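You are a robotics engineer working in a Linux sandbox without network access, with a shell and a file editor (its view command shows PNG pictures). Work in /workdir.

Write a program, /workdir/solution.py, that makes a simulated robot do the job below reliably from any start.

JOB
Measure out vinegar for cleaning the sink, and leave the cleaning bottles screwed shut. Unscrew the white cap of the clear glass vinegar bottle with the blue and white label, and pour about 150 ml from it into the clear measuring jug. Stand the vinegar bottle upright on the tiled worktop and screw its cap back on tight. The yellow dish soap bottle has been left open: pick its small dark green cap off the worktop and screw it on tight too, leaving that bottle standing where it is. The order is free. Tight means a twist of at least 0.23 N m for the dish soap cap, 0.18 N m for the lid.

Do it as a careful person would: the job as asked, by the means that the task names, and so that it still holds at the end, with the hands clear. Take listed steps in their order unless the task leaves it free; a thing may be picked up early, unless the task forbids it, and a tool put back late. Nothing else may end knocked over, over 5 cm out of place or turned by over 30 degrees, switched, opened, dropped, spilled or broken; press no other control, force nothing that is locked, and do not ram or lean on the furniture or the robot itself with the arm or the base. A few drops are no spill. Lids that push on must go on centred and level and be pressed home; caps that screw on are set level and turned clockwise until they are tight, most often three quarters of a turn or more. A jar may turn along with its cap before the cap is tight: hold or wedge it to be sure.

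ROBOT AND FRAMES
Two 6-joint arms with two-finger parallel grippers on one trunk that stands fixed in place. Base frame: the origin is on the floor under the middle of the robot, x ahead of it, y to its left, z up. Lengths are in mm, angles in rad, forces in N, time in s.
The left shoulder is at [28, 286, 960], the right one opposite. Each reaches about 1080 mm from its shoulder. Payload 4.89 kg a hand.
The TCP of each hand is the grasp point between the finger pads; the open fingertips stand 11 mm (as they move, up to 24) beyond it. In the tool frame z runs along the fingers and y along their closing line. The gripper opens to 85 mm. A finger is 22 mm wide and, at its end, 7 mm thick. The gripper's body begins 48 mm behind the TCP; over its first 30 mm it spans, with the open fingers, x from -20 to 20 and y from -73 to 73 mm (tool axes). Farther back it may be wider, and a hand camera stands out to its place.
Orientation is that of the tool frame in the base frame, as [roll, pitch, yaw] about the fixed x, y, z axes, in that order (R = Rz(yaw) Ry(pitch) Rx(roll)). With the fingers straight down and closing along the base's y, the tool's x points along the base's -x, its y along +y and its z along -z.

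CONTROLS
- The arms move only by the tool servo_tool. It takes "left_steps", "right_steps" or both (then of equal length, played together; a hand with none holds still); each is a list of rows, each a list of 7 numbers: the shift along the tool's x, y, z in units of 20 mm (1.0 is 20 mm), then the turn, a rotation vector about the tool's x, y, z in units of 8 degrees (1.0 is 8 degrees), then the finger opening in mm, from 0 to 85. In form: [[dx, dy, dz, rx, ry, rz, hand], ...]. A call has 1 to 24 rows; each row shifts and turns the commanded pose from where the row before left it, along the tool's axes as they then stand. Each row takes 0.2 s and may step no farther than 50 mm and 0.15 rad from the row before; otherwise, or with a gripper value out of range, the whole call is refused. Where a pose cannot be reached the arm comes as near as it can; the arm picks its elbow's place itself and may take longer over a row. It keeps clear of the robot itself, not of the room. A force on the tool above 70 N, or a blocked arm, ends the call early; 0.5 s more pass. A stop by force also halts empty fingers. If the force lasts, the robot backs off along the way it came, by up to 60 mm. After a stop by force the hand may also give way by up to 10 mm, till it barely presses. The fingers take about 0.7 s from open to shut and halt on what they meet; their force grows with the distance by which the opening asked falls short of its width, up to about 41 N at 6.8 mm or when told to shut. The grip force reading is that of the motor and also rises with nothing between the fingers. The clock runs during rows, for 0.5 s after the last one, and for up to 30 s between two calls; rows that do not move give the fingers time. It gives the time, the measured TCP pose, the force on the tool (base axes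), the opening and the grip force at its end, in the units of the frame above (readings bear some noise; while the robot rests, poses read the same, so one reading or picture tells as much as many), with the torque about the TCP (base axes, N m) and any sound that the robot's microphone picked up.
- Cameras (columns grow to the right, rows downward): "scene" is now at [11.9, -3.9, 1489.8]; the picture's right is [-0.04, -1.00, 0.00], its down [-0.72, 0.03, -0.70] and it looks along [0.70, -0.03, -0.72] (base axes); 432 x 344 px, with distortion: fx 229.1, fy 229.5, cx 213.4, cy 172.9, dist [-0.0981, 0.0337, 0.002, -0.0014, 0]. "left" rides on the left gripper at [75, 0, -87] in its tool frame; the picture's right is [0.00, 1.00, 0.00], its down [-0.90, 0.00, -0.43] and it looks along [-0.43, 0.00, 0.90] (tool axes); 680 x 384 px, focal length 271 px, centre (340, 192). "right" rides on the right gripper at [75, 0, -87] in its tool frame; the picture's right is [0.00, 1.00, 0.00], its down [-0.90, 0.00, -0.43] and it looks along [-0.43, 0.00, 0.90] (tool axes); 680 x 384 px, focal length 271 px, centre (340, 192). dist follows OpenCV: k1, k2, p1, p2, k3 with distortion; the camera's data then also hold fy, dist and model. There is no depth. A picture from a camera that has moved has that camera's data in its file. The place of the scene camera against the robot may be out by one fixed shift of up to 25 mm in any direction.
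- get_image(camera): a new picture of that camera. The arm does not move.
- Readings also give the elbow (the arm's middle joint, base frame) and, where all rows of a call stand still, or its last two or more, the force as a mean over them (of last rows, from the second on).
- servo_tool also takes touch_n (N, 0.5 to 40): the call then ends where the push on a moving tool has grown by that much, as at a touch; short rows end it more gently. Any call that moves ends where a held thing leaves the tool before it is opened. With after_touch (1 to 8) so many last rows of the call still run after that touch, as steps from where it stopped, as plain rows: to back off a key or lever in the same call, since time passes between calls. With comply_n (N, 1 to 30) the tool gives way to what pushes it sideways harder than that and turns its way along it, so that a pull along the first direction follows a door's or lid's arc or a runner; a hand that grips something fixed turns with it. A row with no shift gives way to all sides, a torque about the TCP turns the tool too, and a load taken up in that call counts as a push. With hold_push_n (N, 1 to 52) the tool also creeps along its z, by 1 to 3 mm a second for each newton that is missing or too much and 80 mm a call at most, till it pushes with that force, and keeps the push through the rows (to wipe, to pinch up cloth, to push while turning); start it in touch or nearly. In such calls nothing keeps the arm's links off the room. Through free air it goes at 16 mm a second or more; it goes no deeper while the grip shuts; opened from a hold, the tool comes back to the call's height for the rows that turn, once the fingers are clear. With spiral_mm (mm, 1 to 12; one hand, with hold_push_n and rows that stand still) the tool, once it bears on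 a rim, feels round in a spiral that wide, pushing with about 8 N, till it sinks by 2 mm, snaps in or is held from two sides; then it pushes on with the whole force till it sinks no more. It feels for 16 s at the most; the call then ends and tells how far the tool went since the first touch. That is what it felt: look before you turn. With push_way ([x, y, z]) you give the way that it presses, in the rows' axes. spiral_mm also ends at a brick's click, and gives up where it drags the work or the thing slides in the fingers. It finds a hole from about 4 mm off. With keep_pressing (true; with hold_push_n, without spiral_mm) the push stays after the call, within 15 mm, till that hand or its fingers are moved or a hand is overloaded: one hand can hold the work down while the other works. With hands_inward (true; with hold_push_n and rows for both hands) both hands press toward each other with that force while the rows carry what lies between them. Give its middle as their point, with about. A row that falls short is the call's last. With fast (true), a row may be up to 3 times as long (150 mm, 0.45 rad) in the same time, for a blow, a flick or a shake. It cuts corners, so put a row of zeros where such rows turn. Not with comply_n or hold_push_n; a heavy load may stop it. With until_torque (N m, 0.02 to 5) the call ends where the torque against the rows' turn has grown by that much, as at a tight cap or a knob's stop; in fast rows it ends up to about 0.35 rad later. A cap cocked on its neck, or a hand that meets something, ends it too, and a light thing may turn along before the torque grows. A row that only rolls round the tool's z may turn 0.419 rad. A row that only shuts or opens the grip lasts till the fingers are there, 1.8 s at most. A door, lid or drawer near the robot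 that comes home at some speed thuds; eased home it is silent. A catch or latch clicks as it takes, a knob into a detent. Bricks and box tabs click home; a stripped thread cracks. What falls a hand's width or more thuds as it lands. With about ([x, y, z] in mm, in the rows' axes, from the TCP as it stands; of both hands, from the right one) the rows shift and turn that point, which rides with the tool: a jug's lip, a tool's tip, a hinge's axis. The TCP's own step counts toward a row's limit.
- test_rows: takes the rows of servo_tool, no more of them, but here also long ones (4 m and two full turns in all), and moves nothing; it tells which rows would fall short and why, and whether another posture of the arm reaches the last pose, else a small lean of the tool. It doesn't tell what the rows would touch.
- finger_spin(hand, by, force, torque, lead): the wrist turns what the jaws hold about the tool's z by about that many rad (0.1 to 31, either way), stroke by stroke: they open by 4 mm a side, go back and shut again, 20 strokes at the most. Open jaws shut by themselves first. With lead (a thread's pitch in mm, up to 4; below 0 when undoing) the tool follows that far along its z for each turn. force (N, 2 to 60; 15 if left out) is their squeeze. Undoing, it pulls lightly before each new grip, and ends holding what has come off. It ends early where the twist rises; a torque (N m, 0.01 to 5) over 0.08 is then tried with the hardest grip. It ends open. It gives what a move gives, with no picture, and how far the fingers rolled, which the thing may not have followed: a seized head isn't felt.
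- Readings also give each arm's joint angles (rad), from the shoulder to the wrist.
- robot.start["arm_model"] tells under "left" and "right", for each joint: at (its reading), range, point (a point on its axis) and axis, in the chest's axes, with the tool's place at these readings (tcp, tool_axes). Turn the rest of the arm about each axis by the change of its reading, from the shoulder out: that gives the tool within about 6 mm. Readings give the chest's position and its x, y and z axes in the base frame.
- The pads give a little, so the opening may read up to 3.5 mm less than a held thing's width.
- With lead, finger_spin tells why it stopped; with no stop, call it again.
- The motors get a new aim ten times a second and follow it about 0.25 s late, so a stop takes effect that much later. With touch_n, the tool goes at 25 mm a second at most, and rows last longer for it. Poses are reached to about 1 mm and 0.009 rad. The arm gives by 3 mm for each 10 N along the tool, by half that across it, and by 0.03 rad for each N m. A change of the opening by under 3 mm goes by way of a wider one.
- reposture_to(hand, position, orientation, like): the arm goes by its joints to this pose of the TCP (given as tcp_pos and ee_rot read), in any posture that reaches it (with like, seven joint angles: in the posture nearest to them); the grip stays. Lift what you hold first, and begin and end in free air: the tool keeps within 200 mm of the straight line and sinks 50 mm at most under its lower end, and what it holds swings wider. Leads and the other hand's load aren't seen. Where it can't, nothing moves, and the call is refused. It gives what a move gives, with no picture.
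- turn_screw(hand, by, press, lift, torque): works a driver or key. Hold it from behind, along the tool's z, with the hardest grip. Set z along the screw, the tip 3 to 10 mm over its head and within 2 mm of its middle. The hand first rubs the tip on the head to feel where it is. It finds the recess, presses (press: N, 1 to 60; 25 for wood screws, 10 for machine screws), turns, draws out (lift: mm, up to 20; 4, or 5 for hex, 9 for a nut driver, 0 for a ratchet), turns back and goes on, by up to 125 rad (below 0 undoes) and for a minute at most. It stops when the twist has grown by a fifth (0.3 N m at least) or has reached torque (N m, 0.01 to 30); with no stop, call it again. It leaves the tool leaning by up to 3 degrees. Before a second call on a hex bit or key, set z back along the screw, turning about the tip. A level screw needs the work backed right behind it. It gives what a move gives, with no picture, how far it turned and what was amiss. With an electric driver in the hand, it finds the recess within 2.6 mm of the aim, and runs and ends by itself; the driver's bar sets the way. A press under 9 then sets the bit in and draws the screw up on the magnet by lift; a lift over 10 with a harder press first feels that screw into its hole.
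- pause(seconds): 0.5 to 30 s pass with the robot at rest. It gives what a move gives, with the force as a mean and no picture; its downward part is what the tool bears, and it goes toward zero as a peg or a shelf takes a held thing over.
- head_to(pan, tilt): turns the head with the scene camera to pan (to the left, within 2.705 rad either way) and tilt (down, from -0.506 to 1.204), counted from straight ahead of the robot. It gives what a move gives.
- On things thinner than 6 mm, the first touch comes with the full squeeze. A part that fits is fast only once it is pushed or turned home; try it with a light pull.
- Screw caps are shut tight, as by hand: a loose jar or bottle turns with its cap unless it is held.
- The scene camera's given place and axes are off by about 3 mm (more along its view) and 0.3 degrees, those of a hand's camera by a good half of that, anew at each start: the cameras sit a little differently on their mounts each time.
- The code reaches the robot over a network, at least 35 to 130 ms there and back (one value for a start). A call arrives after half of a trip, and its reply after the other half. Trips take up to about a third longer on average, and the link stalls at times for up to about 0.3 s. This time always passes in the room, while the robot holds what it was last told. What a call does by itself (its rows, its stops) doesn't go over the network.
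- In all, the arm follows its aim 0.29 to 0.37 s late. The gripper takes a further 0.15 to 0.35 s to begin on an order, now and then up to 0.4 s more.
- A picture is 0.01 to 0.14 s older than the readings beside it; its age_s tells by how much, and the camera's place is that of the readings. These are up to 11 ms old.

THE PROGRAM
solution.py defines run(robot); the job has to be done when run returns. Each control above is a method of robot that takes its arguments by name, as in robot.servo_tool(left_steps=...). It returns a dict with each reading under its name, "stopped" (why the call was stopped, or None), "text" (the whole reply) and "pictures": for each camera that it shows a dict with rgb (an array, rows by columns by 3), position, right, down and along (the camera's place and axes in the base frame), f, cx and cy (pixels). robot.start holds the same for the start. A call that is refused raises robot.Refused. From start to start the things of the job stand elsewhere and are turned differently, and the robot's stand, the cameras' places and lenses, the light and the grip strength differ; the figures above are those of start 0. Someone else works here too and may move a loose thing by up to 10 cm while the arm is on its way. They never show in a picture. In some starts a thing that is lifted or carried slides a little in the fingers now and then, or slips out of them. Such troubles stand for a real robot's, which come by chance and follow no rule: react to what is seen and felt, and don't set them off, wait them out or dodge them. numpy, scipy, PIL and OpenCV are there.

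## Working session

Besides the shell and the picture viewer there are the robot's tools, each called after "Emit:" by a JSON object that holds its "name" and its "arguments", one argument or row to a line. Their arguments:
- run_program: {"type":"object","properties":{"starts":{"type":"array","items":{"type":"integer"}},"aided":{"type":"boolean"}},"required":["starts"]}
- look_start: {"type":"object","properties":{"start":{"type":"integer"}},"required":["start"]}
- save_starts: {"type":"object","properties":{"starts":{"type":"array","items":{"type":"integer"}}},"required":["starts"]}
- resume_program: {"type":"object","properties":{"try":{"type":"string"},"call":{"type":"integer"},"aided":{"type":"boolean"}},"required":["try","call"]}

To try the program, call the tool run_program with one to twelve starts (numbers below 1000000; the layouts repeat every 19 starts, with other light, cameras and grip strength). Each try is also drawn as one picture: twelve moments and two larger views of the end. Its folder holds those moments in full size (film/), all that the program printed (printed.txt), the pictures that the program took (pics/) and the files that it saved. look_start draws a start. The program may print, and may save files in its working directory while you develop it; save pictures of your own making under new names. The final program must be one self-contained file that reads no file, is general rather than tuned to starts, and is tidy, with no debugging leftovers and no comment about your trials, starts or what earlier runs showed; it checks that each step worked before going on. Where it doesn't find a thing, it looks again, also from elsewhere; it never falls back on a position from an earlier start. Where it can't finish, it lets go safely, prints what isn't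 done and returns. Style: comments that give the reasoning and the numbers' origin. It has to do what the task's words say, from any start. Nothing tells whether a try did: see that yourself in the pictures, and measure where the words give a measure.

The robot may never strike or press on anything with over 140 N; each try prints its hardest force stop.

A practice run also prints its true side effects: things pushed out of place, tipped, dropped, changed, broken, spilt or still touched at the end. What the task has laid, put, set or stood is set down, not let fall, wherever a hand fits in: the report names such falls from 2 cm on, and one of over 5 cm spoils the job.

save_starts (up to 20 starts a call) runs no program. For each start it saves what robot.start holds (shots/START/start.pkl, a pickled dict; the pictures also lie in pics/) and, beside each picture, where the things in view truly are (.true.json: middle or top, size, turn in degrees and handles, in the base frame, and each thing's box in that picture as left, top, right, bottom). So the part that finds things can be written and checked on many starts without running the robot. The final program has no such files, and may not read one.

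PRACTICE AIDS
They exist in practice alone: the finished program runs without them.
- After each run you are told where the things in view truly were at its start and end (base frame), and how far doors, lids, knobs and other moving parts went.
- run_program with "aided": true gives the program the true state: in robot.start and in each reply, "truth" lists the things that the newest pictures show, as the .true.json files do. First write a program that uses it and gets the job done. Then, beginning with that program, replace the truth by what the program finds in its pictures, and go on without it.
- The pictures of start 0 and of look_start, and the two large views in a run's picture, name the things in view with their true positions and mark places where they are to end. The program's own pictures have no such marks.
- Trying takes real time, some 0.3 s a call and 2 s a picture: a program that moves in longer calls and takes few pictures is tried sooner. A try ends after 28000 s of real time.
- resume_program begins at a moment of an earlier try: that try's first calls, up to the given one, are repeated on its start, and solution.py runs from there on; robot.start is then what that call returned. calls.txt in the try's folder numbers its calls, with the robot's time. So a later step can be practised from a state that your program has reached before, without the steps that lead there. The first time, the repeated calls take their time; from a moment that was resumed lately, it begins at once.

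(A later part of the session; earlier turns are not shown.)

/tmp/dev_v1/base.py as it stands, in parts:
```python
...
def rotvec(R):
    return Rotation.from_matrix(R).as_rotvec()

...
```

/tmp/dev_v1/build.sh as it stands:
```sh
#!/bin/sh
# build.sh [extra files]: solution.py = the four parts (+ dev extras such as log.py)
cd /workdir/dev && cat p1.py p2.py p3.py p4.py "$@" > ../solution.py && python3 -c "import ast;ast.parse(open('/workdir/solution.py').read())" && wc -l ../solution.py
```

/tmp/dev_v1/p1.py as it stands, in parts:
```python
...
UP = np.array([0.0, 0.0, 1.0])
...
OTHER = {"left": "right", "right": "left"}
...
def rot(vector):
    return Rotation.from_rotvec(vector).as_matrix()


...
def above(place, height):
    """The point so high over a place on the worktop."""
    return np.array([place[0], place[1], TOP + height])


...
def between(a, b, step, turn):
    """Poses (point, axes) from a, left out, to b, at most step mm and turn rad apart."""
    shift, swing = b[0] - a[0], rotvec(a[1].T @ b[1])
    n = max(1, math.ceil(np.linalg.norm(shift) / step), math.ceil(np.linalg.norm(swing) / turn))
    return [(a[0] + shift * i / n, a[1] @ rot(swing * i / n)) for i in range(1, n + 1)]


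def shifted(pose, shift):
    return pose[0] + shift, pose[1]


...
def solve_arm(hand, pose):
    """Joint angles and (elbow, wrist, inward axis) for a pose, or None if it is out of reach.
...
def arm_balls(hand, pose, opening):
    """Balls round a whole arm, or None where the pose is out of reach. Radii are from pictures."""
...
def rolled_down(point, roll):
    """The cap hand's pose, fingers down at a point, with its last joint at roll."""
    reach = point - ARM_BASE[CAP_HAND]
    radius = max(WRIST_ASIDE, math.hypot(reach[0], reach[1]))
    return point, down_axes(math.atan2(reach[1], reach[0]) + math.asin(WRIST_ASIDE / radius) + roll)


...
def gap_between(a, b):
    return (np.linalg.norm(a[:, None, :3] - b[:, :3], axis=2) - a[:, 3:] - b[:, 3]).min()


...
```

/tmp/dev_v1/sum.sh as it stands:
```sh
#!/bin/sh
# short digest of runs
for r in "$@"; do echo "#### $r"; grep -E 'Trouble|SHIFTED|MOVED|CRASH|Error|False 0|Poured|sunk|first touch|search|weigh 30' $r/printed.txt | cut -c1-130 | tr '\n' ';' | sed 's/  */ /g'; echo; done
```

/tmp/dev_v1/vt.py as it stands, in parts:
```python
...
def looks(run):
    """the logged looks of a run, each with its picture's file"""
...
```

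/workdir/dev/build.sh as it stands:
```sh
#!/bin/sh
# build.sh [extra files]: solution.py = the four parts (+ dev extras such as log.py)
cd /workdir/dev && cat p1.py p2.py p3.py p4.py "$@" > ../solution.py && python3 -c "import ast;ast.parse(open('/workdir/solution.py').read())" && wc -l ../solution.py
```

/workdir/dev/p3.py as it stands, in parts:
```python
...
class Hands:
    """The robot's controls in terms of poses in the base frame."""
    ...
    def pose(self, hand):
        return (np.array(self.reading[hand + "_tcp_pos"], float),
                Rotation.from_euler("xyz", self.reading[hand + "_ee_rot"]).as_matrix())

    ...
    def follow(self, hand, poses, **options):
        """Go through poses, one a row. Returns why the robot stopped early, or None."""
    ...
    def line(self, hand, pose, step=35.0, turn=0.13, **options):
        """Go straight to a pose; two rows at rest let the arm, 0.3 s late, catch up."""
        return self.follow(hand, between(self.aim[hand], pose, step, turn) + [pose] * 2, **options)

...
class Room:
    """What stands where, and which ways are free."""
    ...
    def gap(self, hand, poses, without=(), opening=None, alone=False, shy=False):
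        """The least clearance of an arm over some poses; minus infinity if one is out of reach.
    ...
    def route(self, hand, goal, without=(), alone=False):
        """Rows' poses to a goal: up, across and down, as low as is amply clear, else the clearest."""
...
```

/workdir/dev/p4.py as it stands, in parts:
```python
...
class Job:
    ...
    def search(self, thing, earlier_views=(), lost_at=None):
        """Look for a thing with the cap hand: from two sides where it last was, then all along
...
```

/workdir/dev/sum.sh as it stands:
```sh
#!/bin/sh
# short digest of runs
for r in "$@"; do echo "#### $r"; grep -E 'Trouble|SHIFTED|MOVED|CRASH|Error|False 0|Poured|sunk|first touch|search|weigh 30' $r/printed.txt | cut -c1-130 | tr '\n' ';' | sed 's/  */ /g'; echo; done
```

```bash
cd /workdir; dev/sum.sh runs/015_start*; grep -v '^\s*$' runs/015_start105/printed.txt | cut -c1-230
```

```text
#### runs/015_start100
== 36 100.8 search_measuring jug; weigh 30 0.0 0 6.46;== 44 152.6 search_measuring jug; weigh 30 90.8 161 6.46; hollow False 0.0 None; >> 94 344.2 servo_tool ['the left tool went since the first touch: [1.2, -2.5, -11.2]', 'stopped in row 8 (left hand): it sank ; sunk 8.5 [ 1. -2.8]; hollow False 0.03 None; >> 141 457.7 servo_tool ['the left tool went since the first touch: [2.0, 0.0, -9.6]', 'stopped in row 8 (left hand): it sank a; sunk 7.8 [ 2.1 -0.3];Poured 161 ml by weight. All done.;
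#### runs/015_start101
== 36 102.4 search_measuring jug; weigh 30 0.0 0 6.46;== 44 153.2 search_measuring jug; weigh 30 90.9 152 6.46; hollow False 0.06 None; sunk 9.3 [-2.2 -0.1]; hollow False 0.09 None; sunk 8.9 [-0.2 0.3];Poured 152 ml by weight. All done.;
#### runs/015_start102
== 41 109.5 search_measuring jug; weigh 30 0.0 0 6.43;== 49 160.5 search_measuring jug; weigh 30 90.8 153 6.43; hollow False 0.01 None; sunk 8.3 [ 0.2 -0.2]; hollow False 0.15 None; sunk 8.5 [-0.1 0.6];Poured 153 ml by weight. All done.;
#### runs/015_start103
== 37 107.5 search_measuring jug; weigh 30 0.0 0 6.43;== 43 152.6 search_measuring jug; weigh 30 90.7 156 6.43; hollow False 0.0 None; sunk 9.1 [ 1.9 -0.4]; hollow False 0.12 None; sunk 8.0 [-0.4 0.1];Poured 156 ml by weight. All done.;
#### runs/015_start104
== 36 103.0 search_measuring jug; weigh 30 0.0 0 6.42;== 44 155.3 search_measuring jug; weigh 30 90.7 154 6.42; hollow False 0.0 None;Trouble: the white cap is not in the fingers;== 88 302.6 search_lid; hollow False 0.0 None; >> 124 388.5 servo_tool ['the left tool went since the first touch: [1.3, -4.4, -11.2]', 'stopped in row 8 (left hand): it sank; sunk 7.5 [ 0.7 -4.2]; hollow False 0.08 None; sunk 7.8 [ 0.2 -0.2];Poured 154 ml by weight. All done.;
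#### runs/015_start105
== 8 12.8 search_measuring jug;== 39 110.2 search_measuring jug; weigh 30 0.0 0 6.45;== 47 156.4 search_measuring jug; loc 50 measuring jug 1 False 0.12 [ 671. -353.] (78, None); loc 50 measuring jug 1 False 0.12 [ 671. -353.] (78, None); loc 52 measuring jug 2 False 0.27 [ 847.5 -307. ] (78, None); loc 52 measuring jug 1 False 0.23 [556. -85.5] (78, None); loc 54 measuring jug 3 False 0.29 [ 848.5 -307.5] (78, None); loc 54 measuring jug 1 False 0.23 [556. -85.5] (78, None);Trouble: row 1 steps farther than a row can; nothing moved;Trouble: the top of the vinegar bottle is not to be seen;Trouble: the top of the vinegar bottle is not to be seen; loc 127 white cap 1 False 0.0 [515. 160.] ;== 127 305.4 search_lid; loc 129 white cap 1 False 0.0 [515. 160.] ; loc 129 white cap 1 False 0.0 [515. 160.] ; loc 131 white cap 2 False 0.34 [ 787.5 -502. ] ; loc 131 white cap 1 False 0.34 [ 787.5 -502. ] ; loc 133 white cap 3 False 0.28 [ 813. -655.] ; loc 133 white cap 1 False 0.28 [ 868.5 -577.5] ; loc 135 white cap 3 False 0.28 [ 813. -655.] ; loc 135 white cap 1 False 0.26 [ 521. -589.] ; loc 137 white cap 3 False 0.28 [ 868.5 -577.5] ; loc 137 white cap 1 False 0.26 [ 521. -588.5] ; loc 139 white cap 3 False 0.3 [ 521. -588.5] ; loc 139 white cap 1 False 0.26 [ 521. -588.5] ;Trouble: the white cap is not to be found standing on the worktop;Trouble: no clear way for the left arm;Trouble: no clear way for the left arm;Trouble: no clear way for the left arm;Trouble: no clear way for the left arm;Trouble: no clear way for the left arm;Trouble: the left arm cannot step aside;Trouble: the left arm cannot step aside;Poured 0 ml by weight. Not done: the vinegar bottle is not screwed shut; the dish soap bottle is not screwed shut; the jug has not;
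#### runs/015_start106
== 38 110.7 search_measuring jug; weigh 30 0.0 0 6.39;== 46 162.4 search_measuring jug; weigh 30 90.7 141 6.39; hollow False 0.03 None; >> 97 354.2 servo_tool ['the left tool went since the first touch: [1.6, -2.0, -11.3]', 'stopped in row 8 (left hand): it sank ; sunk 7.9 [ 1.2 -2.1]; hollow False 0.14 None; sunk 7.0 [0.9 0.2];Poured 141 ml by weight. All done.;
#### runs/015_start107
== 37 101.4 search_measuring jug; weigh 30 0.0 0 6.41;== 45 152.4 search_measuring jug; weigh 30 90.8 159 6.41; hollow False 0.02 None; >> 93 316.5 servo_tool ['the left tool went since the first touch: [0.1, -2.8, -11.2]', 'stopped in row 8 (left hand): it sank ; sunk 8.5 [ 0.1 -1.2]; hollow False 0.03 None; >> 141 426.5 servo_tool ['the left tool went since the first touch: [1.7, 1.2, -9.7]', 'stopped in row 8 (left hand): it sank a; sunk 7.0 [1.3 0.8];Poured 159 ml by weight. All done.;
#### runs/015_start108
== 36 98.2 search_measuring jug; weigh 30 0.0 0 6.5;== 44 149.6 search_measuring jug; weigh 30 90.5 154 6.5; hollow False 0.05 None; >> 91 311.9 servo_tool ['the left tool went since the first touch: [2.2, -2.6, -11.2]', 'stopped in row 8 (left hand): it sank ; sunk 7.3 [ 2.5 -2.3]; hollow False 0.08 None; sunk 6.4 [0.9 0.3];Poured 154 ml by weight. All done.;
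#### runs/015_start109
== 36 98.6 search_measuring jug; weigh 30 0.0 0 6.48;== 44 150.0 search_measuring jug; weigh 30 90.2 152 6.48; hollow False 0.03 None; sunk 10.2 [-0.2 0.5]; hollow False 0.07 None; sunk 10.0 [-0.1 0.4];Poured 152 ml by weight. All done.;
#### runs/015_start110
== 38 108.5 search_measuring jug; weigh 30 0.0 0 6.44;== 46 159.8 search_measuring jug; weigh 30 90.5 154 6.44; hollow False 0.0 None; sunk 8.8 [ 0.5 -0.5]; hollow False 0.08 None; >> 137 434.2 servo_tool ['the left tool went since the first touch: [-0.8, 2.8, -9.6]', 'stopped in row 8 (left hand): it sank ; sunk 9.5 [-1. 1.3];Poured 154 ml by weight. All done.;
#### runs/015_start111
== 37 108.2 search_measuring jug; weigh 30 0.0 0 6.47;== 45 159.0 search_measuring jug; weigh 30 90.7 165 6.47; hollow False 0.13 None; >> 113 397.7 servo_tool ['the left tool went since the first touch: [4.4, -0.8, 0.0]']; sunk 9.0 [ 4.2 -0.9]; hollow False 0.13 None; sunk 9.2 [-1.1 -0.6];Poured 165 ml by weight. All done.;
== 0 0.0 survey
   loc 8 dish soap bottle 3 True 0.6 [723.  142.5]  
   loc 8 vinegar bottle 3 True 0.55 [590.  83.]  
   loc 8 measuring jug 3 True 0.41 [ 546. -380.]  (None, None)
   loc 8 green cap 3 True 0.73 [529.5 199.5]  
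== 8 12.8 search_measuring jug
   loc 10 measuring jug 3 True 0.46 [ 544.5 -379.5]  (78, None)
   worktop 450.0 672.0 None
== 10 27.8 hold_vinegar bottle
   grasp vinegar bottle [[56.   83.98  0.5   0.2 ]]
   loc 12 vinegar bottle 1 True 0.57 [586.5  81. ]  
   loc 15 vinegar bottle 1 True 0.54 [590.   82.5]  
== 22 50.6 unscrew
   top vinegar bottle False [[591.8, 82.6], [589.8, 81.4]]  [[0.14, 0.13], [0.6, 0.66]]
   >> 32 91.2 finger_spin ['fingers rolled: -5.428', 'strokes: 3', 'stopped: it has come off its thread and is still held']
   roll 2.724 31.2
   place (array([540.,  45.]), 0.5)
== 33 93.5 lay_down
   capplace [645. 290.]
   >> 36 106.2 servo_tool ['stopped in row 14 (left hand): the force on the tool changed by as much as was asked; the commanded ']
== 39 110.2 search_measuring jug
   loc 42 measuring jug 1 True 0.42 [ 543.  -377.5]  (78, None)
   weigh 30 0.0 0 6.45
== 44 151.0 pour
   way (np.float64(0.15000000000000013), 1)
   >> 45 153.6 servo_tool ['left hand out of reach, approached as far as the arm can: row 7 (row 7: the arm would meet the other']
   >> 47 156.4 servo_tool ['right hand out of reach, approached as far as the arm can: row 3 (row 3: the arm would meet the othe']
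== 47 156.4 search_measuring jug
   >> 48 157.7 servo_tool ['left hand out of reach, approached as far as the arm can: row 3 (row 3: the arm would meet the other']
   loc 50 measuring jug 1 False 0.12 [ 671. -353.]  (78, None)
   loc 50 measuring jug 1 False 0.12 [ 671. -353.]  (78, None)
   >> 51 160.8 servo_tool ['left hand out of reach, approached as far as the arm can: row 3 (row 3: the arm would meet the other']
   loc 52 measuring jug 2 False 0.27 [ 847.5 -307. ]  (78, None)
   loc 52 measuring jug 1 False 0.23 [556.  -85.5]  (78, None)
   >> 53 165.7 servo_tool ['left hand out of reach, approached as far as the arm can: row 3 (row 3: the arm would meet the other']
   loc 54 measuring jug 3 False 0.29 [ 848.5 -307.5]  (78, None)
   loc 54 measuring jug 1 False 0.23 [556.  -85.5]  (78, None)
   >> 55 172.1 servo_tool ['left hand out of reach, approached as far as the arm can: row 8 (row 8: joint 3 at its end (1 is at ']
   loc 56 measuring jug 3 True 0.35 [ 543.5 -377. ]  (78, None)
   >> 57 179.8 servo_tool ['stops so far: 1, the hardest at 70 N', 'stopped in row 23 (right hand): the force on the tool passed its limit at 70 N (the readings are fro']
Trouble: row 1 steps farther than a row can; nothing moved
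== 58 179.8 recover
   >> 59 181.3 servo_tool ['stops so far: 1, the hardest at 70 N']
   >> 60 182.2 servo_tool ['stops so far: 1, the hardest at 70 N']
   place (array([540.,  45.]), 0.5)
   >> 61 186.2 servo_tool ['stops so far: 1, the hardest at 70 N']
   >> 62 190.6 servo_tool ['stops so far: 1, the hardest at 70 N', 'stopped in row 19 (right hand): the force on the tool changed by as much as was asked; the commanded']
   >> 63 191.9 servo_tool ['stops so far: 1, the hardest at 70 N']
   >> 64 192.8 servo_tool ['stops so far: 1, the hardest at 70 N']
   >> 65 194.9 servo_tool ['stops so far: 1, the hardest at 70 N']
   >> 66 195.8 servo_tool ['stops so far: 1, the hardest at 70 N']
   >> 67 197.3 servo_tool ['stops so far: 1, the hardest at 70 N']
   >> 68 198.2 servo_tool ['stops so far: 1, the hardest at 70 N']
   >> 69 200.9 servo_tool ['stops so far: 1, the hardest at 70 N']
   >> 70 203.2 servo_tool ['stops so far: 1, the hardest at 70 N']
   >> 71 206.7 servo_tool ['stops so far: 1, the hardest at 70 N']
== 72 206.7 hold_vinegar bottle
   grasp vinegar bottle [[ 56.   104.65   0.5    0.2 ]]
   >> 73 210.8 servo_tool ['stops so far: 1, the hardest at 70 N']
   loc 74 vinegar bottle 1 True 0.48 [542.5  45. ]  
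   >> 76 214.6 servo_tool ['stops so far: 1, the hardest at 70 N']
   loc 77 vinegar bottle 1 True 0.49 [542.5  45. ]  
   >> 78 220.8 servo_tool ['stops so far: 1, the hardest at 70 N']
   >> 79 222.7 servo_tool ['stops so far: 1, the hardest at 70 N']
   >> 80 223.6 servo_tool ['stops so far: 1, the hardest at 70 N']
   >> 81 225.3 servo_tool ['stops so far: 1, the hardest at 70 N']
   >> 82 226.2 servo_tool ['stops so far: 1, the hardest at 70 N']
   >> 83 228.2 servo_tool ['stops so far: 1, the hardest at 70 N']
   >> 84 229.1 servo_tool ['stops so far: 1, the hardest at 70 N']
== 84 229.1 unscrew
   >> 85 230.4 servo_tool ['left hand out of reach, approached as far as the arm can: row 3 (row 3: joint 3 at its end (1 is at ', 'stops so far: 1, the hardest at 70 N']
   >> 86 231.4 servo_tool ['stops so far: 1, the hardest at 70 N']
   >> 88 236.7 servo_tool ['left hand out of reach, approached as far as the arm can: row 22 (row 22: joint 6 at its end (1 is a', 'stops so far: 1, the hardest at 70 N']
   >> 89 237.6 servo_tool ['left hand out of reach, approached as far as the arm can: row 1 (row 1: joint 6 at its end (1 is at ', 'stops so far: 1, the hardest at 70 N']
Trouble: the top of the vinegar bottle is not to be seen
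== 90 237.6 recover
   >> 91 238.7 servo_tool ['stops so far: 1, the hardest at 70 N']
   >> 92 239.6 servo_tool ['stops so far: 1, the hardest at 70 N']
   >> 93 240.8 servo_tool ['stops so far: 1, the hardest at 70 N']
   >> 94 241.7 servo_tool ['stops so far: 1, the hardest at 70 N']
   >> 95 244.4 servo_tool ['stops so far: 1, the hardest at 70 N']
   >> 96 246.7 servo_tool ['stops so far: 1, the hardest at 70 N']
   >> 97 250.2 servo_tool ['stops so far: 1, the hardest at 70 N']
== 98 250.2 hold_vinegar bottle
   grasp vinegar bottle [[ 56.   104.97   0.5    0.2 ]]
   >> 99 254.2 servo_tool ['stops so far: 1, the hardest at 70 N']
   loc 100 vinegar bottle 1 True 0.48 [542.5  44.6]  
   >> 102 258.1 servo_tool ['stops so far: 1, the hardest at 70 N']
   loc 103 vinegar bottle 1 True 0.5 [544.   45.1]  
   >> 104 264.4 servo_tool ['stops so far: 1, the hardest at 70 N']
   >> 105 266.6 servo_tool ['stops so far: 1, the hardest at 70 N']
   >> 106 267.4 servo_tool ['stops so far: 1, the hardest at 70 N']
   >> 107 268.9 servo_tool ['stops so far: 1, the hardest at 70 N']
   >> 108 269.8 servo_tool ['stops so far: 1, the hardest at 70 N']
   >> 109 271.7 servo_tool ['stops so far: 1, the hardest at 70 N']
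   >> 110 272.6 servo_tool ['stops so far: 1, the hardest at 70 N']
== 110 272.6 unscrew
   >> 111 278.4 servo_tool ['stops so far: 1, the hardest at 70 N']
   >> 112 280.7 servo_tool ['stops so far: 1, the hardest at 70 N']
   >> 114 286.4 servo_tool ['stops so far: 1, the hardest at 70 N']
   >> 115 288.7 servo_tool ['stops so far: 1, the hardest at 70 N']
Trouble: the top of the vinegar bottle is not to be seen
== 116 288.7 recover
   >> 117 289.8 servo_tool ['stops so far: 1, the hardest at 70 N']
   >> 118 290.6 servo_tool ['stops so far: 1, the hardest at 70 N']
   >> 119 292.0 servo_tool ['stops so far: 1, the hardest at 70 N']
   >> 120 292.9 servo_tool ['stops so far: 1, the hardest at 70 N']
   >> 121 295.6 servo_tool ['stops so far: 1, the hardest at 70 N']
   >> 122 297.9 servo_tool ['stops so far: 1, the hardest at 70 N']
   >> 123 301.4 servo_tool ['stops so far: 1, the hardest at 70 N']
== 124 301.4 lay_down
== 124 301.4 pick_up_lid
   >> 125 304.6 servo_tool ['left hand out of reach, approached as far as the arm can: row 9 (row 9: joint 3 at its end (1 is at ', 'stops so far: 1, the hardest at 70 N']
   >> 126 305.4 servo_tool ['left hand out of reach, approached as far as the arm can: row 1 (row 1: joint 3 at its end (1 is at ', 'stops so far: 1, the hardest at 70 N']
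   loc 127 white cap 1 False 0.0 [515. 160.]  
== 127 305.4 search_lid
   >> 128 307.3 servo_tool ['left hand out of reach, approached as far as the arm can: row 3 (row 3: joint 3 at its end (1 is at ', 'stops so far: 1, the hardest at 70 N']
   loc 129 white cap 1 False 0.0 [515. 160.]  
   loc 129 white cap 1 False 0.0 [515. 160.]  
   >> 130 312.2 servo_tool ['stops so far: 1, the hardest at 70 N']
   loc 131 white cap 2 False 0.34 [ 787.5 -502. ]  
   loc 131 white cap 1 False 0.34 [ 787.5 -502. ]  
   >> 132 316.9 servo_tool ['stops so far: 1, the hardest at 70 N']
   loc 133 white cap 3 False 0.28 [ 813. -655.]  
   loc 133 white cap 1 False 0.28 [ 868.5 -577.5]  
   >> 134 322.8 servo_tool ['left hand out of reach, approached as far as the arm can: row 16 (row 16: the arm would meet the oth', 'stops so far: 1, the hardest at 70 N']
   loc 135 white cap 3 False 0.28 [ 813. -655.]  
   loc 135 white cap 1 False 0.26 [ 521. -589.]  
   >> 136 325.9 servo_tool ['left hand out of reach, approached as far as the arm can: row 3 (row 3: the arm would meet the other', 'stops so far: 1, the hardest at 70 N']
   loc 137 white cap 3 False 0.28 [ 868.5 -577.5]  
   loc 137 white cap 1 False 0.26 [ 521.  -588.5]  
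   >> 138 329.4 servo_tool ['left hand out of reach, approached as far as the arm can: row 3 (row 3: the arm would meet the other', 'stops so far: 1, the hardest at 70 N']
   loc 139 white cap 3 False 0.3 [ 521.  -588.5]  
   loc 139 white cap 1 False 0.26 [ 521.  -588.5]  
Trouble: the white cap is not to be found standing on the worktop
== 139 329.4 recover
   >> 140 332.5 servo_tool ['stops so far: 1, the hardest at 70 N']
   >> 141 333.4 servo_tool ['stops so far: 1, the hardest at 70 N']
   >> 142 334.3 servo_tool ['left hand out of reach, approached as far as the arm can: row 1 (row 1: the arm would meet the other', 'stops so far: 1, the hardest at 70 N']
== 142 334.3 lay_down
== 142 334.3 pick_up_lid
Trouble: no clear way for the left arm
== 142 334.3 recover
   >> 143 335.5 servo_tool ['stops so far: 1, the hardest at 70 N']
   >> 144 336.4 servo_tool ['stops so far: 1, the hardest at 70 N']
   >> 145 337.3 servo_tool ['left hand out of reach, approached as far as the arm can: row 1 (row 1: the arm would meet the other', 'stops so far: 1, the hardest at 70 N']
== 145 337.3 lay_down
== 145 337.3 pick_up_lid
Trouble: no clear way for the left arm
== 145 337.3 recover
   >> 146 338.4 servo_tool ['stops so far: 1, the hardest at 70 N']
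   >> 147 339.3 servo_tool ['stops so far: 1, the hardest at 70 N']
== 147 339.3 lay_down
== 147 339.3 pick_up_dish soap cap
Trouble: no clear way for the left arm
== 147 339.3 recover
   >> 148 340.4 servo_tool ['stops so far: 1, the hardest at 70 N']
   >> 149 341.3 servo_tool ['stops so far: 1, the hardest at 70 N']
== 149 341.3 lay_down
== 149 341.3 pick_up_dish soap cap
Trouble: no clear way for the left arm
== 149 341.3 recover
   >> 150 342.4 servo_tool ['stops so far: 1, the hardest at 70 N']
   >> 151 343.3 servo_tool ['stops so far: 1, the hardest at 70 N']
== 151 343.3 lay_down
== 151 343.3 pick_up_dish soap cap
Trouble: no clear way for the left arm
== 151 343.3 recover
   >> 152 344.5 servo_tool ['stops so far: 1, the hardest at 70 N']
   >> 153 345.4 servo_tool ['stops so far: 1, the hardest at 70 N']
== 153 345.4 recover
   >> 154 346.3 servo_tool ['stops so far: 1, the hardest at 70 N']
   >> 155 347.2 servo_tool ['stops so far: 1, the hardest at 70 N']
== 155 347.2 lay_down
Trouble: the left arm cannot step aside
== 155 347.2 recover
   >> 156 350.3 servo_tool ['stops so far: 1, the hardest at 70 N']
   >> 157 351.2 servo_tool ['stops so far: 1, the hardest at 70 N']
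== 157 351.2 recover
   >> 158 352.1 servo_tool ['stops so far: 1, the hardest at 70 N']
   >> 159 353.0 servo_tool ['stops so far: 1, the hardest at 70 N']
== 159 353.0 lay_down
Trouble: the left arm cannot step aside
Poured 0 ml by weight. Not done: the vinegar bottle is not screwed shut; the dish soap bottle is not screwed shut; the jug has not got 150 ml of vinegar
cpu 49 calls 159 time 353.0
```

View /workdir/runs/015_start105/film.png

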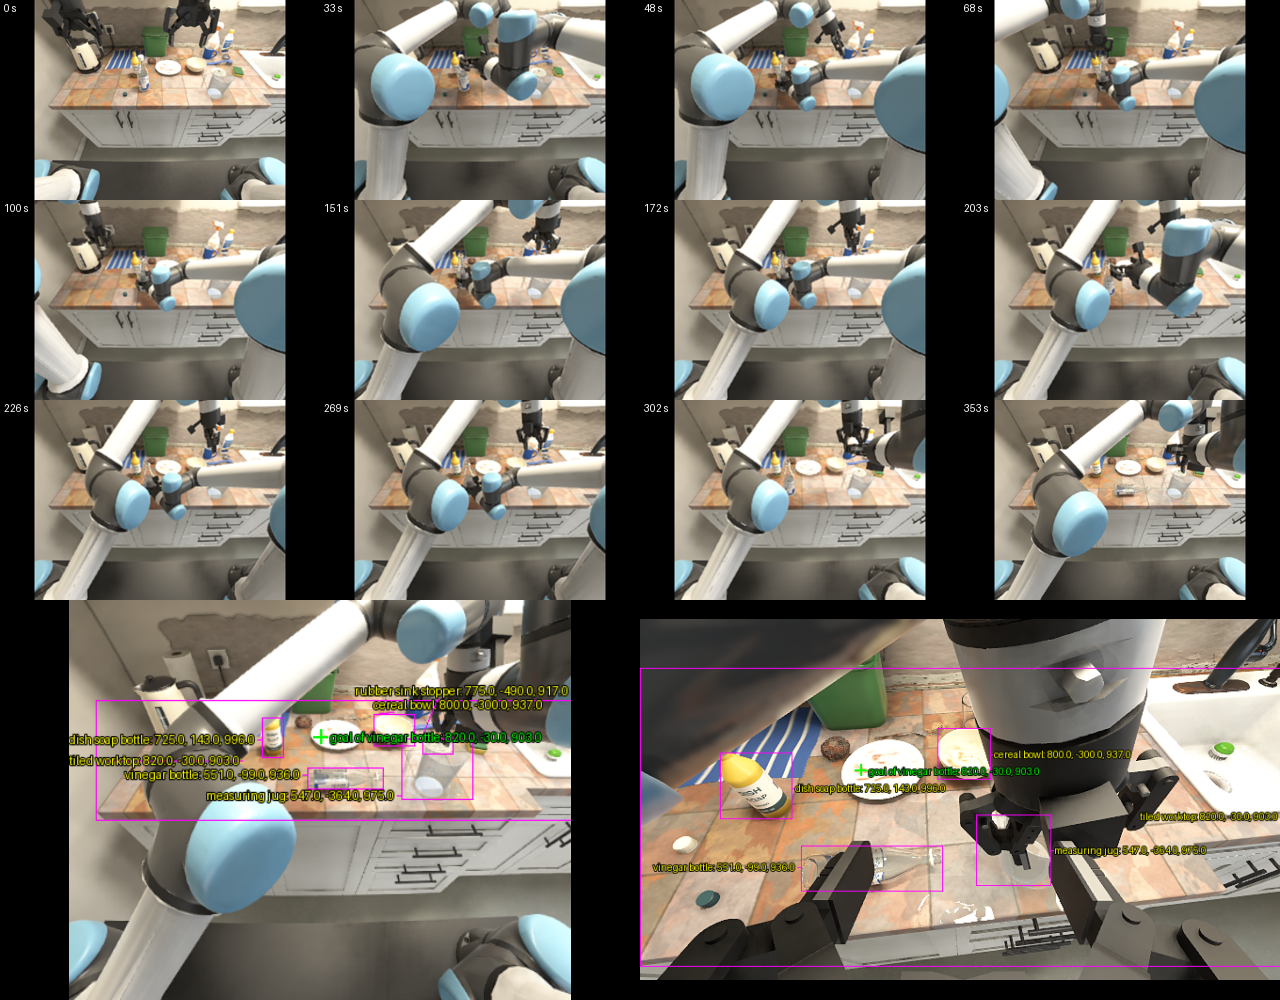

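```bash
cd /workdir; sed -n 38,60p runs/015_start105/calls.txt | cut -c1-420; python3 - <<'EOF'
import json
for l in open('/workdir/runs/015_start105/looks.jsonl'):
    d=json.loads(l)
    if 30<d['n']<60:
        import numpy as np
        print(d['n'],d['tag'],{k:(np.round(v[0]).tolist(),np.round(np.array(v[1])[:,2],2).tolist()) for k,v in d['pose'].items()})
EOF
grep -l 'out of reach' runs/*/printed.txt; grep -h 'out of reach' runs/00*/printed.txt | cut -c1-600 | head
```

```text
38 108.4 s servo_tool
39 110.2 s servo_tool
40 115.8 s servo_tool
41 117.9 s servo_tool
42 118.0 s get_image
43 120.4 s servo_tool
44 151.0 s pause
45 153.6 s servo_tool
46 155.1 s servo_tool
47 156.4 s servo_tool
48 157.7 s servo_tool
49 158.8 s servo_tool
50 158.9 s get_image
51 160.8 s servo_tool
52 161.0 s get_image
53 165.7 s servo_tool
54 165.8 s get_image
55 172.1 s servo_tool
56 172.2 s get_image
57 179.8 s servo_tool
58 179.8 s get_image
59 181.3 s servo_tool
60 182.2 s servo_tool
42 search_measuring jug {'left': ([512.0, -296.0, 1221.0], [0.13, -0.33, -0.94]), 'right': ([589.0, 82.0, 983.0], [0.86, 0.47, -0.2])}
50 search_measuring jug {'left': ([529.0, -149.0, 1223.0], [0.14, -0.25, -0.96]), 'right': ([588.0, 81.0, 1004.0], [0.86, 0.47, -0.2])}
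52 search_measuring jug {'left': ([529.0, -149.0, 1223.0], [0.14, -0.25, -0.96]), 'right': ([588.0, 81.0, 1004.0], [0.86, 0.47, -0.2])}
54 search_measuring jug {'left': ([529.0, -149.0, 1223.0], [0.14, -0.25, -0.96]), 'right': ([588.0, 81.0, 1004.0], [0.86, 0.47, -0.2])}
56 search_measuring jug {'left': ([547.0, -255.0, 1218.0], [-0.06, -0.33, -0.94]), 'right': ([588.0, 81.0, 1004.0], [0.86, 0.47, -0.2])}
58 pour {'left': ([547.0, -255.0, 1218.0], [-0.06, -0.33, -0.94]), 'right': ([581.0, 98.0, 964.0], [0.76, 0.64, -0.1])}
runs/015_start105/printed.txt
```

```bash
cd /workdir; cat dev/base.py | head -60; ls runs/015_start105 runs/015_start105/film
```

```text
import math
import numpy as np
import cv2
from scipy.spatial.transform import Rotation

UP = np.array([0.0, 0.0, 1.0])
TABLE_Z = 903.0

def rot(v):
    return Rotation.from_rotvec(np.asarray(v, float)).as_matrix()

def rotvec(R):
    return Rotation.from_matrix(R).as_rotvec()

def heading(a):
    return np.array([math.cos(a), math.sin(a), 0.0])

def down_R(yaw):
    """Fingers down; the camera sits on the side opposite to heading yaw."""
    return rot(UP * yaw) @ np.diag([-1.0, 1.0, -1.0])

def side_R(az, pitch):
    """Fingers along heading az, dipped by pitch, camera on top."""
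    z = heading(az) * math.cos(pitch) - UP * math.sin(pitch)
    x = heading(az) * math.sin(pitch) + UP * math.cos(pitch)
    return np.column_stack([x, np.cross(z, x), z])

def fk_model(m, q):
    T = np.eye(4)
    for a, p, q0, qi in zip(m['axis'], m['point'], m['at'], q):
        R = rot(np.array(a) * (qi - q0)); S = np.eye(4); S[:3, :3] = R; S[:3, 3] = np.array(p) - R @ p
        T = T @ S
    return T[:3, :3] @ m['tcp'] + T[:3, 3] + [0, 0, 960], T[:3, :3] @ np.array(m['tool_axes']).T

def ik(hand, p, R, flip):
    s = 1.0 if hand == 'right' else -1.0
    base = np.array([60.0, -420.0 * s, 960.0])
    c = p - 242.0 * R[:, 2] - base
    r = math.hypot(c[0], c[1])
    if r < 140: return None
    phi = math.atan2(c[1], c[0]) - s * math.asin(134.0 / r)
    u = heading(phi); v = heading(phi + math.pi / 2)
    z = R[:, 2]
    q6 = math.acos(np.clip(s * z @ v, -1, 1)) * (-1 if flip else 1)
    k = -1 if flip else 1
    psi = math.atan2(-k * z @ u, -k * z[2])
    w = u * math.cos(psi) - UP * math.sin(psi)
    d = c - 100.0 * w
    du, dz = d @ u, d[2]
    ce = (du * du + dz * dz - 425.0 ** 2 - 392.0 ** 2) / (2 * 425.0 * 392.0)
    if abs(ce) > 1: return None
    q4 = math.acos(ce)
    q2 = math.atan2(du, dz) - math.atan2(392 * math.sin(q4), 425 + 392 * ce)
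    q5 = (q2 + q4 - psi + 1.335) % (2 * math.pi) - 1.335
    q7 = s * math.atan2(w @ R[:, 1], -w @ R[:, 0])
    return np.array([s * phi, q2, 0, q4, q5, q6, q7])

class Bot:
    def __init__(self, robot):
        self.r = robot; self.s = dict(robot.start)
runs/015_start105:
calls.txt
film
film.png
looks.jsonl
pics
printed.txt
solution.py

runs/015_start105/film:
00_0s.png
01_33s.png
02_48s.png
03_68s.png
04_100s.png
05_151s.png
06_172s.png
07_203s.png
08_226s.png
09_269s.png
10_302s.png
11_353s.png
```

```bash
cd /workdir; cat > dev/x3.py <<'EOF'

def run(robot):
    h = Hands(robot); room = Room(h)
    print(robot.start['text'])
    for hand in OTHER: print(hand, np.round(solve_arm(hand, h.pose(hand))[0], 3))
    goal = rolled_down(above((600, 432), 320), 0.0)
    poses = room.route('left', goal)
    print([round(room.gap('left', [p])) for p in poses])
    call = h.call
    def c(control, **k):
        if control == 'servo_tool': print('TEST', robot.test_rows(**k)['text'])
        r = call(control, **k); print(r['text']); print({k: v for k, v in r.items() if k not in ('text', 'pictures') and not k.startswith(('left_', 'right_'))}); return r
    h.call = c
    h.follow('left', poses[:24])
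    print(np.round(solve_arm('left', h.pose('left'))[0], 3))
    h.follow('left', [h.aim['left']])
    robot.get_image(camera='scene'); robot.get_image(camera='right')
EOF
dev/build.sh x3.py
```

```text
1410 ../solution.py
```

Emit:
{"name": "resume_program", "arguments": {
  "try": "015_start105",
  "call": 44
}}

```text
start 105: the program ran to its end; ended at 154 s after 6 calls; force stops 0; side effects: vinegar is still touched; picture: runs/016_start105/film.png
truly, at the start (base frame, mm): vinegar bottle middle [590.0, 83.0, 1019.0], turned 8.0 degrees; measuring jug middle [547.0, -364.0, 975.0], turned 78.0 degrees; tiled worktop top [820.0, -30.0, 903.0], turned -90.0 degrees; dish soap bottle middle [725.0, 143.0, 996.0], turned -78.0 degrees; lid middle [590.0, 83.0, 1130.0], turned 8.0 degrees; dish soap cap middle [530.0, 200.0, 911.0], turned -90.0 degrees
truly, at the end (base frame, mm): vinegar bottle middle [590.0, 83.0, 1039.0], turned 8.0 degrees; measuring jug middle [547.0, -364.0, 975.0], turned 78.0 degrees; tiled worktop top [820.0, -30.0, 903.0], turned -90.0 degrees; dish soap bottle middle [725.0, 143.0, 996.0], turned -78.0 degrees; dish soap cap middle [530.0, 200.0, 911.0], turned -90.0 degrees; lid middle [647.0, 295.0, 912.0], turned -176.0 degrees; side plate middle [810.0, -90.0, 913.0], turned -90.0 degrees; worn rusty scourer middle [895.0, 40.0, 920.0], turned -50.0 degrees; cereal bowl middle [800.0, -300.0, 937.0], turned -90.0 degrees; kettle switch middle [772.0, 462.0, 941.0], turned to 0.0 degrees (shut 0.0, open 14.0); dish cloth middle [969.0, 259.0, 904.0], its own corners [[811.0, 415.0, 904.0], [814.0, 112.0, 905.0], [1118.0, 109.0, 904.0], [1115.0, 411.0, 906.0]], 100% lying open; fork middle [945.0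, -150.0, 914.0], turned -88.0 degrees
truly, parts that move: kettle switch turns from 0 (shut) to 14 (open) degrees: 0 at the start, 0 to 0 on the way, 0 at the end; kettle lid turns from 0 (shut) to 82 (open) degrees: -0 at the start, -0 to -0 on the way, -0 at the end
03.7]
right_ee_rot: [3.122, -1.368, 0.523]
right_ft_force: [0.4, 0.9, -6.3]
right_moment: [-0.04, 0.02, -0.08]
right_grip_width: 64.6
right_gripper_force: 37.3
right_joint angles: [0.609, 0.407, 0.0, 1.7, 0.333, -1.674, 0.017]
right_elbow: [192.3, -318.0, 1351.1]
left joints allow a turn about the tool's z of: [0.0, -1.047]
chest position: [-0.0, 1.2, 960.1]
chest axes: [[1.0, 0.0003, 0.0], [-0.0003, 1.0, -0.001], [0.0, 0.001, 1.0]]
head pan, tilt: [-0.012, 0.867]
stops so far: 1
stopped in row 7 (left hand): the arm was blocked (arm near the other arm); the commanded pose is now the measured one
{'stopped': 'stopped in row 7 (left hand): the arm was blocked (arm near the other arm); the commanded pose is now the measured one', 'time_s': 153.2, 'left hand out of reach, approached as far as the arm can': 'row 7 (row 7: the arm would meet the other arm; short by 24.0 mm and 0.052 rad)', "left joints allow a turn about the tool's z of": [0.0, -1.047], 'chest position': [-0.0, 1.2, 960.1], 'chest axes': [[1.0, 0.0003, 0.0], [-0.0003, 1.0, -0.001], [0.0, 0.001, 1.0]], 'head pan, tilt': [-0.012, 0.867], 'stops so far': 1, 'stopped in row 7 (left hand)': 'the arm was blocked (arm near the other arm); the commanded pose is now the measured one'}
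[ 0.702  0.489  0.     0.853  1.633  1.457 -0.26 ]
TEST every row is in reach
time_s: 154.2
left_tcp_pos: [525.1, -187.7, 1221.4]
left_ee_rot: [-3.106, 0.311, 2.166]
left_ft_force: [-0.8, 0.3, -0.3]
left_mean force: [0.01, 0.01, -0.01]
left_moment: [0.01, -0.03, 0.01]
left_grip_width: 85.2
left_gripper_force: 0.0
left_joint angles: [0.705, 0.494, 0.0, 0.848, 1.634, 1.456, -0.26]
left_elbow: [209.1, 283.8, 1332.9]
right_tcp_pos: [589.0, 82.0, 1003.4]
right_ee_rot: [3.124, -1.368, 0.52]
right_ft_force: [-0.1, 0.1, -5.3]
right_mean force: [0.05, -0.26, -6.8]
right_moment: [-0.02, 0.03, 0.0]
right_grip_width: 64.6
right_gripper_force: 37.2
right_joint angles: [0.609, 0.408, 0.0, 1.7, 0.333, -1.676, 0.017]
right_elbow: [192.3, -318.0, 1351.1]
left joints allow a turn about the tool's z of: [0.0, -1.047]
chest position: [0.2, 0.0, 960.0]
chest axes: [[1.0, 0.0, -0.0001], [0.0, 1.0, -0.0001], [0.0001, 0.0001, 1.0]]
head pan, tilt: [-0.012, 0.867]
stops so far: 1
{'stopped': None, 'time_s': 154.2, "left joints allow a turn about the tool's z of": [0.0, -1.047], 'chest position': [0.2, 0.0, 960.0], 'chest axes': [[1.0, 0.0, -0.0001], [0.0, 1.0, -0.0001], [0.0001, 0.0001, 1.0]], 'head pan, tilt': [-0.012, 0.867], 'stops so far': 1}
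```

```bash
cd /workdir; head -45 runs/016_start105/printed.txt | cut -c1-700; ls runs/016_start105/pics
```

```text
time_s: 151.0
left_tcp_pos: [511.7, -295.9, 1221.4]
left_ee_rot: [3.142, 0.356, 1.939]
left_ft_force: [-0.8, 0.3, -0.5]
left_mean force: [0.03, -0.02, -0.02]
left_moment: [0.0, 0.0, 0.03]
left_grip_width: 55.2
left_gripper_force: 0.0
left_joint angles: [0.81, 0.77, 0.0, 0.407, 1.506, 1.436, -0.37]
left_elbow: [258.9, 201.1, 1263.5]
right_tcp_pos: [588.9, 81.9, 1003.7]
right_ee_rot: [3.124, -1.369, 0.52]
right_ft_force: [0.0, 0.1, -6.3]
right_mean force: [0.06, 0.04, -6.45]
right_moment: [-0.02, -0.01, 0.0]
right_grip_width: 64.6
right_gripper_force: 37.0
right_joint angles: [0.609, 0.407, 0.0, 1.7, 0.333, -1.676, 0.017]
right_elbow: [192.3, -318.0, 1351.1]
chest position: [0.1, -0.1, 960.0]
chest axes: [[1.0, 0.0, -0.0001], [0.0, 1.0, 0.0], [0.0001, 0.0, 1.0]]
head pan, tilt: [-0.012, 0.867]
left [ 0.81   0.769  0.     0.409  1.508  1.437 -0.37 ]
right [ 0.61   0.407  0.     1.699  0.333 -1.676  0.018]
[36, 36, 36, 41, 41, 27, 17, 21, 32, 51, 69, 79, 75, 80, 93, 112, 135, 161, 189, 219, 249, 280, 308, 315, 315, 315, 315]
TEST left hand would fall short: row 7, 8, 9, 10 (row 7: the arm would meet the other arm; short by 27.0 mm and 0.052 rad; another posture of the arm reaches the last pose)
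time_s: 153.2
left_tcp_pos: [525.4, -185.3, 1222.3]
left_ee_rot: [-3.109, 0.31, 2.168]
left_ft_force: [-0.2, 2.4, 0.5]
left_moment: [-0.06, 0.0, -0.01]
left_grip_width: 85.2
left_gripper_force: 0.1
left_joint angles: [0.703, 0.49, 0.0, 0.85, 1.634, 1.457, -0.26]
left_elbow: [207.7, 288.1, 1335.2]
left hand out of reach, approached as far as the arm can: row 7 (row 7: the arm would meet the other arm; short by 24.0 mm and 0.052 rad)
right_tcp_pos: [588.8, 83.1, 1003.7]
right_ee_rot: [3.122, -1.368, 0.523]
right_ft_force: [0.4, 0.9, -6.3]
right_moment: [-0.04, 0.02, -0.08]
right_grip_width: 64.6
right_gripper_force: 37.3
right_joint angles: [0.609, 0.407, 0.0, 1.7, 0.333, -1.674, 0.017]
right_elbow: [192.3, -318.0, 1351.1]
left joints allow a turn about the tool's z of: [0.0, -1.047]
063_scene.json
063_scene.png
064_right.json
064_right.png
```

View /workdir/runs/016_start105/film.png

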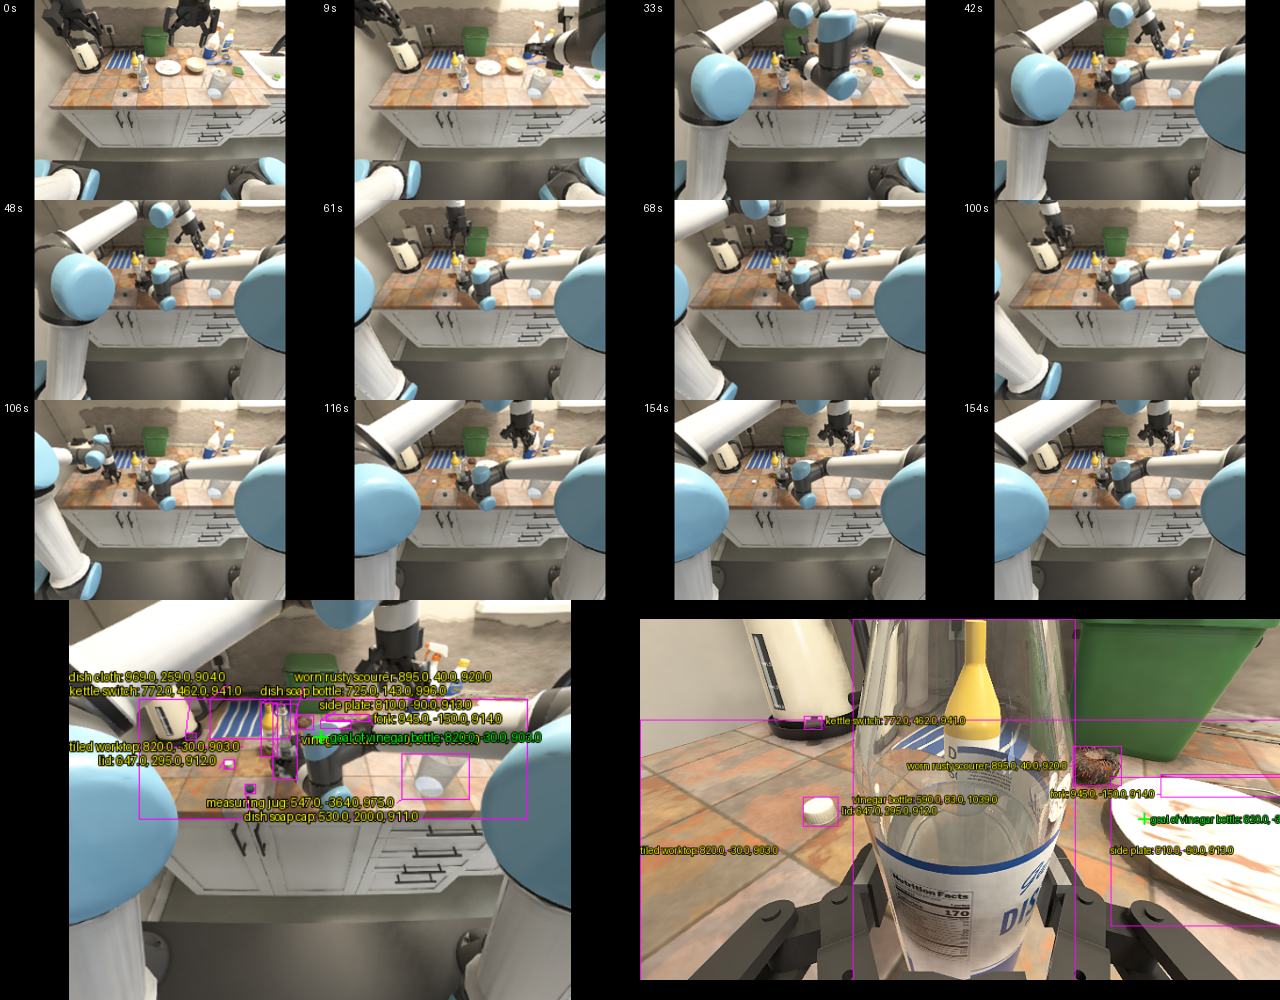

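```bash
cd /workdir; cat > dev/x3.py <<'EOF'

import re
def run(robot):
    h = Hands(robot); room = Room(h); rng = np.random.default_rng(0)
    h.opening['right'] = 0.0; h.opening['left'] = 55.0
    p, R = h.aim['left']
    print(h.line('left', (p + [-20, 150, 110], R)), h.line('left', rolled_down(np.array([480, 200, 1350.]), 0.0)))
    def rows(poses):
        out, (point, axes) = [], h.aim['left']
        for q, A in poses:
            out.append([*(axes.T @ (q - point) / 20).tolist(), *(rotvec(axes.T @ A) / math.radians(8)).tolist(), 55.0]); point, axes = q, A
        return out
    other = arm_balls('right', h.aim['right'], 65.0); n = 0
    while n < 160:
        xy = rng.uniform([250, -250], [680, 200]); roll = rng.uniform(-2.6, 2.6); lean = rng.choice([0, 0, .35, .65])
        top = rolled_down(np.array([*xy, 1330.]), roll); top = top[0], top[1] @ rot([0, lean, 0])
        down = [shifted(top, -d * UP) for d in np.arange(0, 400, 2.0)]
        way = between(h.aim['left'], top, 100, .5)
        if len(way) > 20 or room.gap('left', way) < 40 or any(solve_arm('left', q) is None for q in down[::10]): continue
        gaps = [gap_between(arm_balls('left', q, 55.0), other) for q in down]
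        if min(gaps) > 0: continue
        k = next(i for i, g in enumerate(gaps) if g <= 0); k0 = max(0, k - 2 * (24 - len(way)) + 2)
        idx = list(range(k0, k + 1, 2))
        text = robot.test_rows(left_steps=rows(way + [down[i] for i in idx]))['text']; n += 1
        m = re.search(r'short: row (\d+)', text)
        if not m: print('free', text[:60]); continue
        r = int(m.group(1)) - 1 - len(way)
        if r < 0: print('early', text[:140]); continue
        i = idx[r]; b = arm_balls('left', down[i], 55.0)
        d = np.linalg.norm(b[:, None, :3] - other[:, :3], axis=2) - b[:, 3:] - other[:, 3]
        print('T', r, round(gaps[i], 1), np.unravel_index(d.argmin(), d.shape), 'other' in text)
EOF
dev/build.sh x3.py
```

```text
1424 ../solution.py
```

Emit:
{"name": "resume_program", "arguments": {
  "try": "015_start105",
  "call": 44
}}

```text
start 105: the program ran to its end; ended at 183 s after 162 calls; force stops 0; side effects: vinegar is still touched; picture: runs/017_start105/film.png
truly, at the start (base frame, mm): vinegar bottle middle [590.0, 83.0, 1019.0], turned 8.0 degrees; measuring jug middle [547.0, -364.0, 975.0], turned 78.0 degrees; tiled worktop top [820.0, -30.0, 903.0], turned -90.0 degrees; dish soap bottle middle [725.0, 143.0, 996.0], turned -78.0 degrees; lid middle [590.0, 83.0, 1130.0], turned 8.0 degrees; dish soap cap middle [530.0, 200.0, 911.0], turned -90.0 degrees
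truly, at the end (base frame, mm): vinegar bottle middle [590.0, 83.0, 1040.0], turned 8.0 degrees; measuring jug middle [547.0, -364.0, 975.0], turned 78.0 degrees; tiled worktop top [820.0, -30.0, 903.0], turned -90.0 degrees; dish soap bottle middle [725.0, 143.0, 996.0], turned -78.0 degrees; dish soap cap middle [530.0, 200.0, 911.0], turned -90.0 degrees; lid middle [647.0, 295.0, 912.0], turned -176.0 degrees; side plate middle [810.0, -90.0, 913.0], turned -90.0 degrees; worn rusty scourer middle [895.0, 40.0, 920.0], turned -50.0 degrees; kettle switch middle [772.0, 462.0, 941.0], turned to 0.0 degrees (shut 0.0, open 14.0); dish cloth middle [969.0, 259.0, 904.0], its own corners [[811.0, 415.0, 904.0], [814.0, 112.0, 905.0], [1118.0, 109.0, 904.0], [1115.0, 411.0, 906.0]], 100% lying open; cereal bowl middle [800.0, -300.0, 937.0], turned -90.0 degrees; fork middle [945.0, -150.0, 914.0], turned -88.0 degrees
truly, parts that move: kettle switch turns from 0 (shut) to 14 (open) degrees: 0 at the start, 0 to 0 on the way, 0 at the end
 in reach
free every row is in reach
free every row is in reach
T 14 5.0 (np.int64(39), np.int64(29)) True
free every row is in reach
free every row is in reach
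free every row is in reach
free every row is in reach
free every row is in reach
free every row is in reach
free every row is in reach
free every row is in reach
T 15 3.4 (np.int64(36), np.int64(18)) True
free every row is in reach
free every row is in reach
T 14 6.1 (np.int64(47), np.int64(29)) True
T 15 9.6 (np.int64(38), np.int64(29)) True
free every row is in reach
T 20 -0.7 (np.int64(44), np.int64(29)) True
free every row is in reach
T 17 -0.3 (np.int64(47), np.int64(29)) True
free every row is in reach
free every row is in reach
free every row is in reach
T 21 -1.1 (np.int64(44), np.int64(29)) True
T 18 2.3 (np.int64(44), np.int64(29)) True
T 14 11.4 (np.int64(37), np.int64(29)) True
free every row is in reach
free every row is in reach
T 17 5.3 (np.int64(44), np.int64(21)) True
T 16 14.3 (np.int64(47), np.int64(26)) True
free every row is in reach
free every row is in reach
free every row is in reach
free every row is in reach
free every row is in reach
T 17 3.4 (np.int64(44), np.int64(29)) True
T 12 9.4 (np.int64(47), np.int64(33)) True
free every row is in reach
T 16 7.6 (np.int64(38), np.int64(29)) True
free every row is in reach
free every row is in reach
T 17 2.9 (np.int64(47), np.int64(29)) True
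free every row is in reach
T 14 10.8 (np.int64(38), np.int64(29)) True
free every row is in reach
free every row is in reach
free every row is in reach
T 14 17.9 (np.int64(47), np.int64(22)) True
free every row is in reach
T 17 4.1 (np.int64(44), np.int64(21)) True
T 15 10.5 (np.int64(47), np.int64(33)) True
T 15 10.2 (np.int64(39), np.int64(29)) True
free every row is in reach
free every row is in reach
free every row is in reach
free every row is in reach
free every row is in reach
free every row is in reach
free every row is in reach
free every row is in reach
T 12 13.7 (np.int64(47), np.int64(25)) True
free every row is in reach
free every row is in reach
free every row is in reach
T 16 -1.7 (np.int64(44), np.int64(20)) True
free every row is in reach
free every row is in reach
free every row is in reach
free every row is in reach
free every row is in reach
free every row is in reach
free every row is in reach
T 13 12.2 (np.int64(43), np.int64(33)) True
free every row is in reach
T 18 1.1 (np.int64(47), np.int64(29)) True
free every row is in reach
T 0 8.1 (np.int64(43), np.int64(23)) True
```

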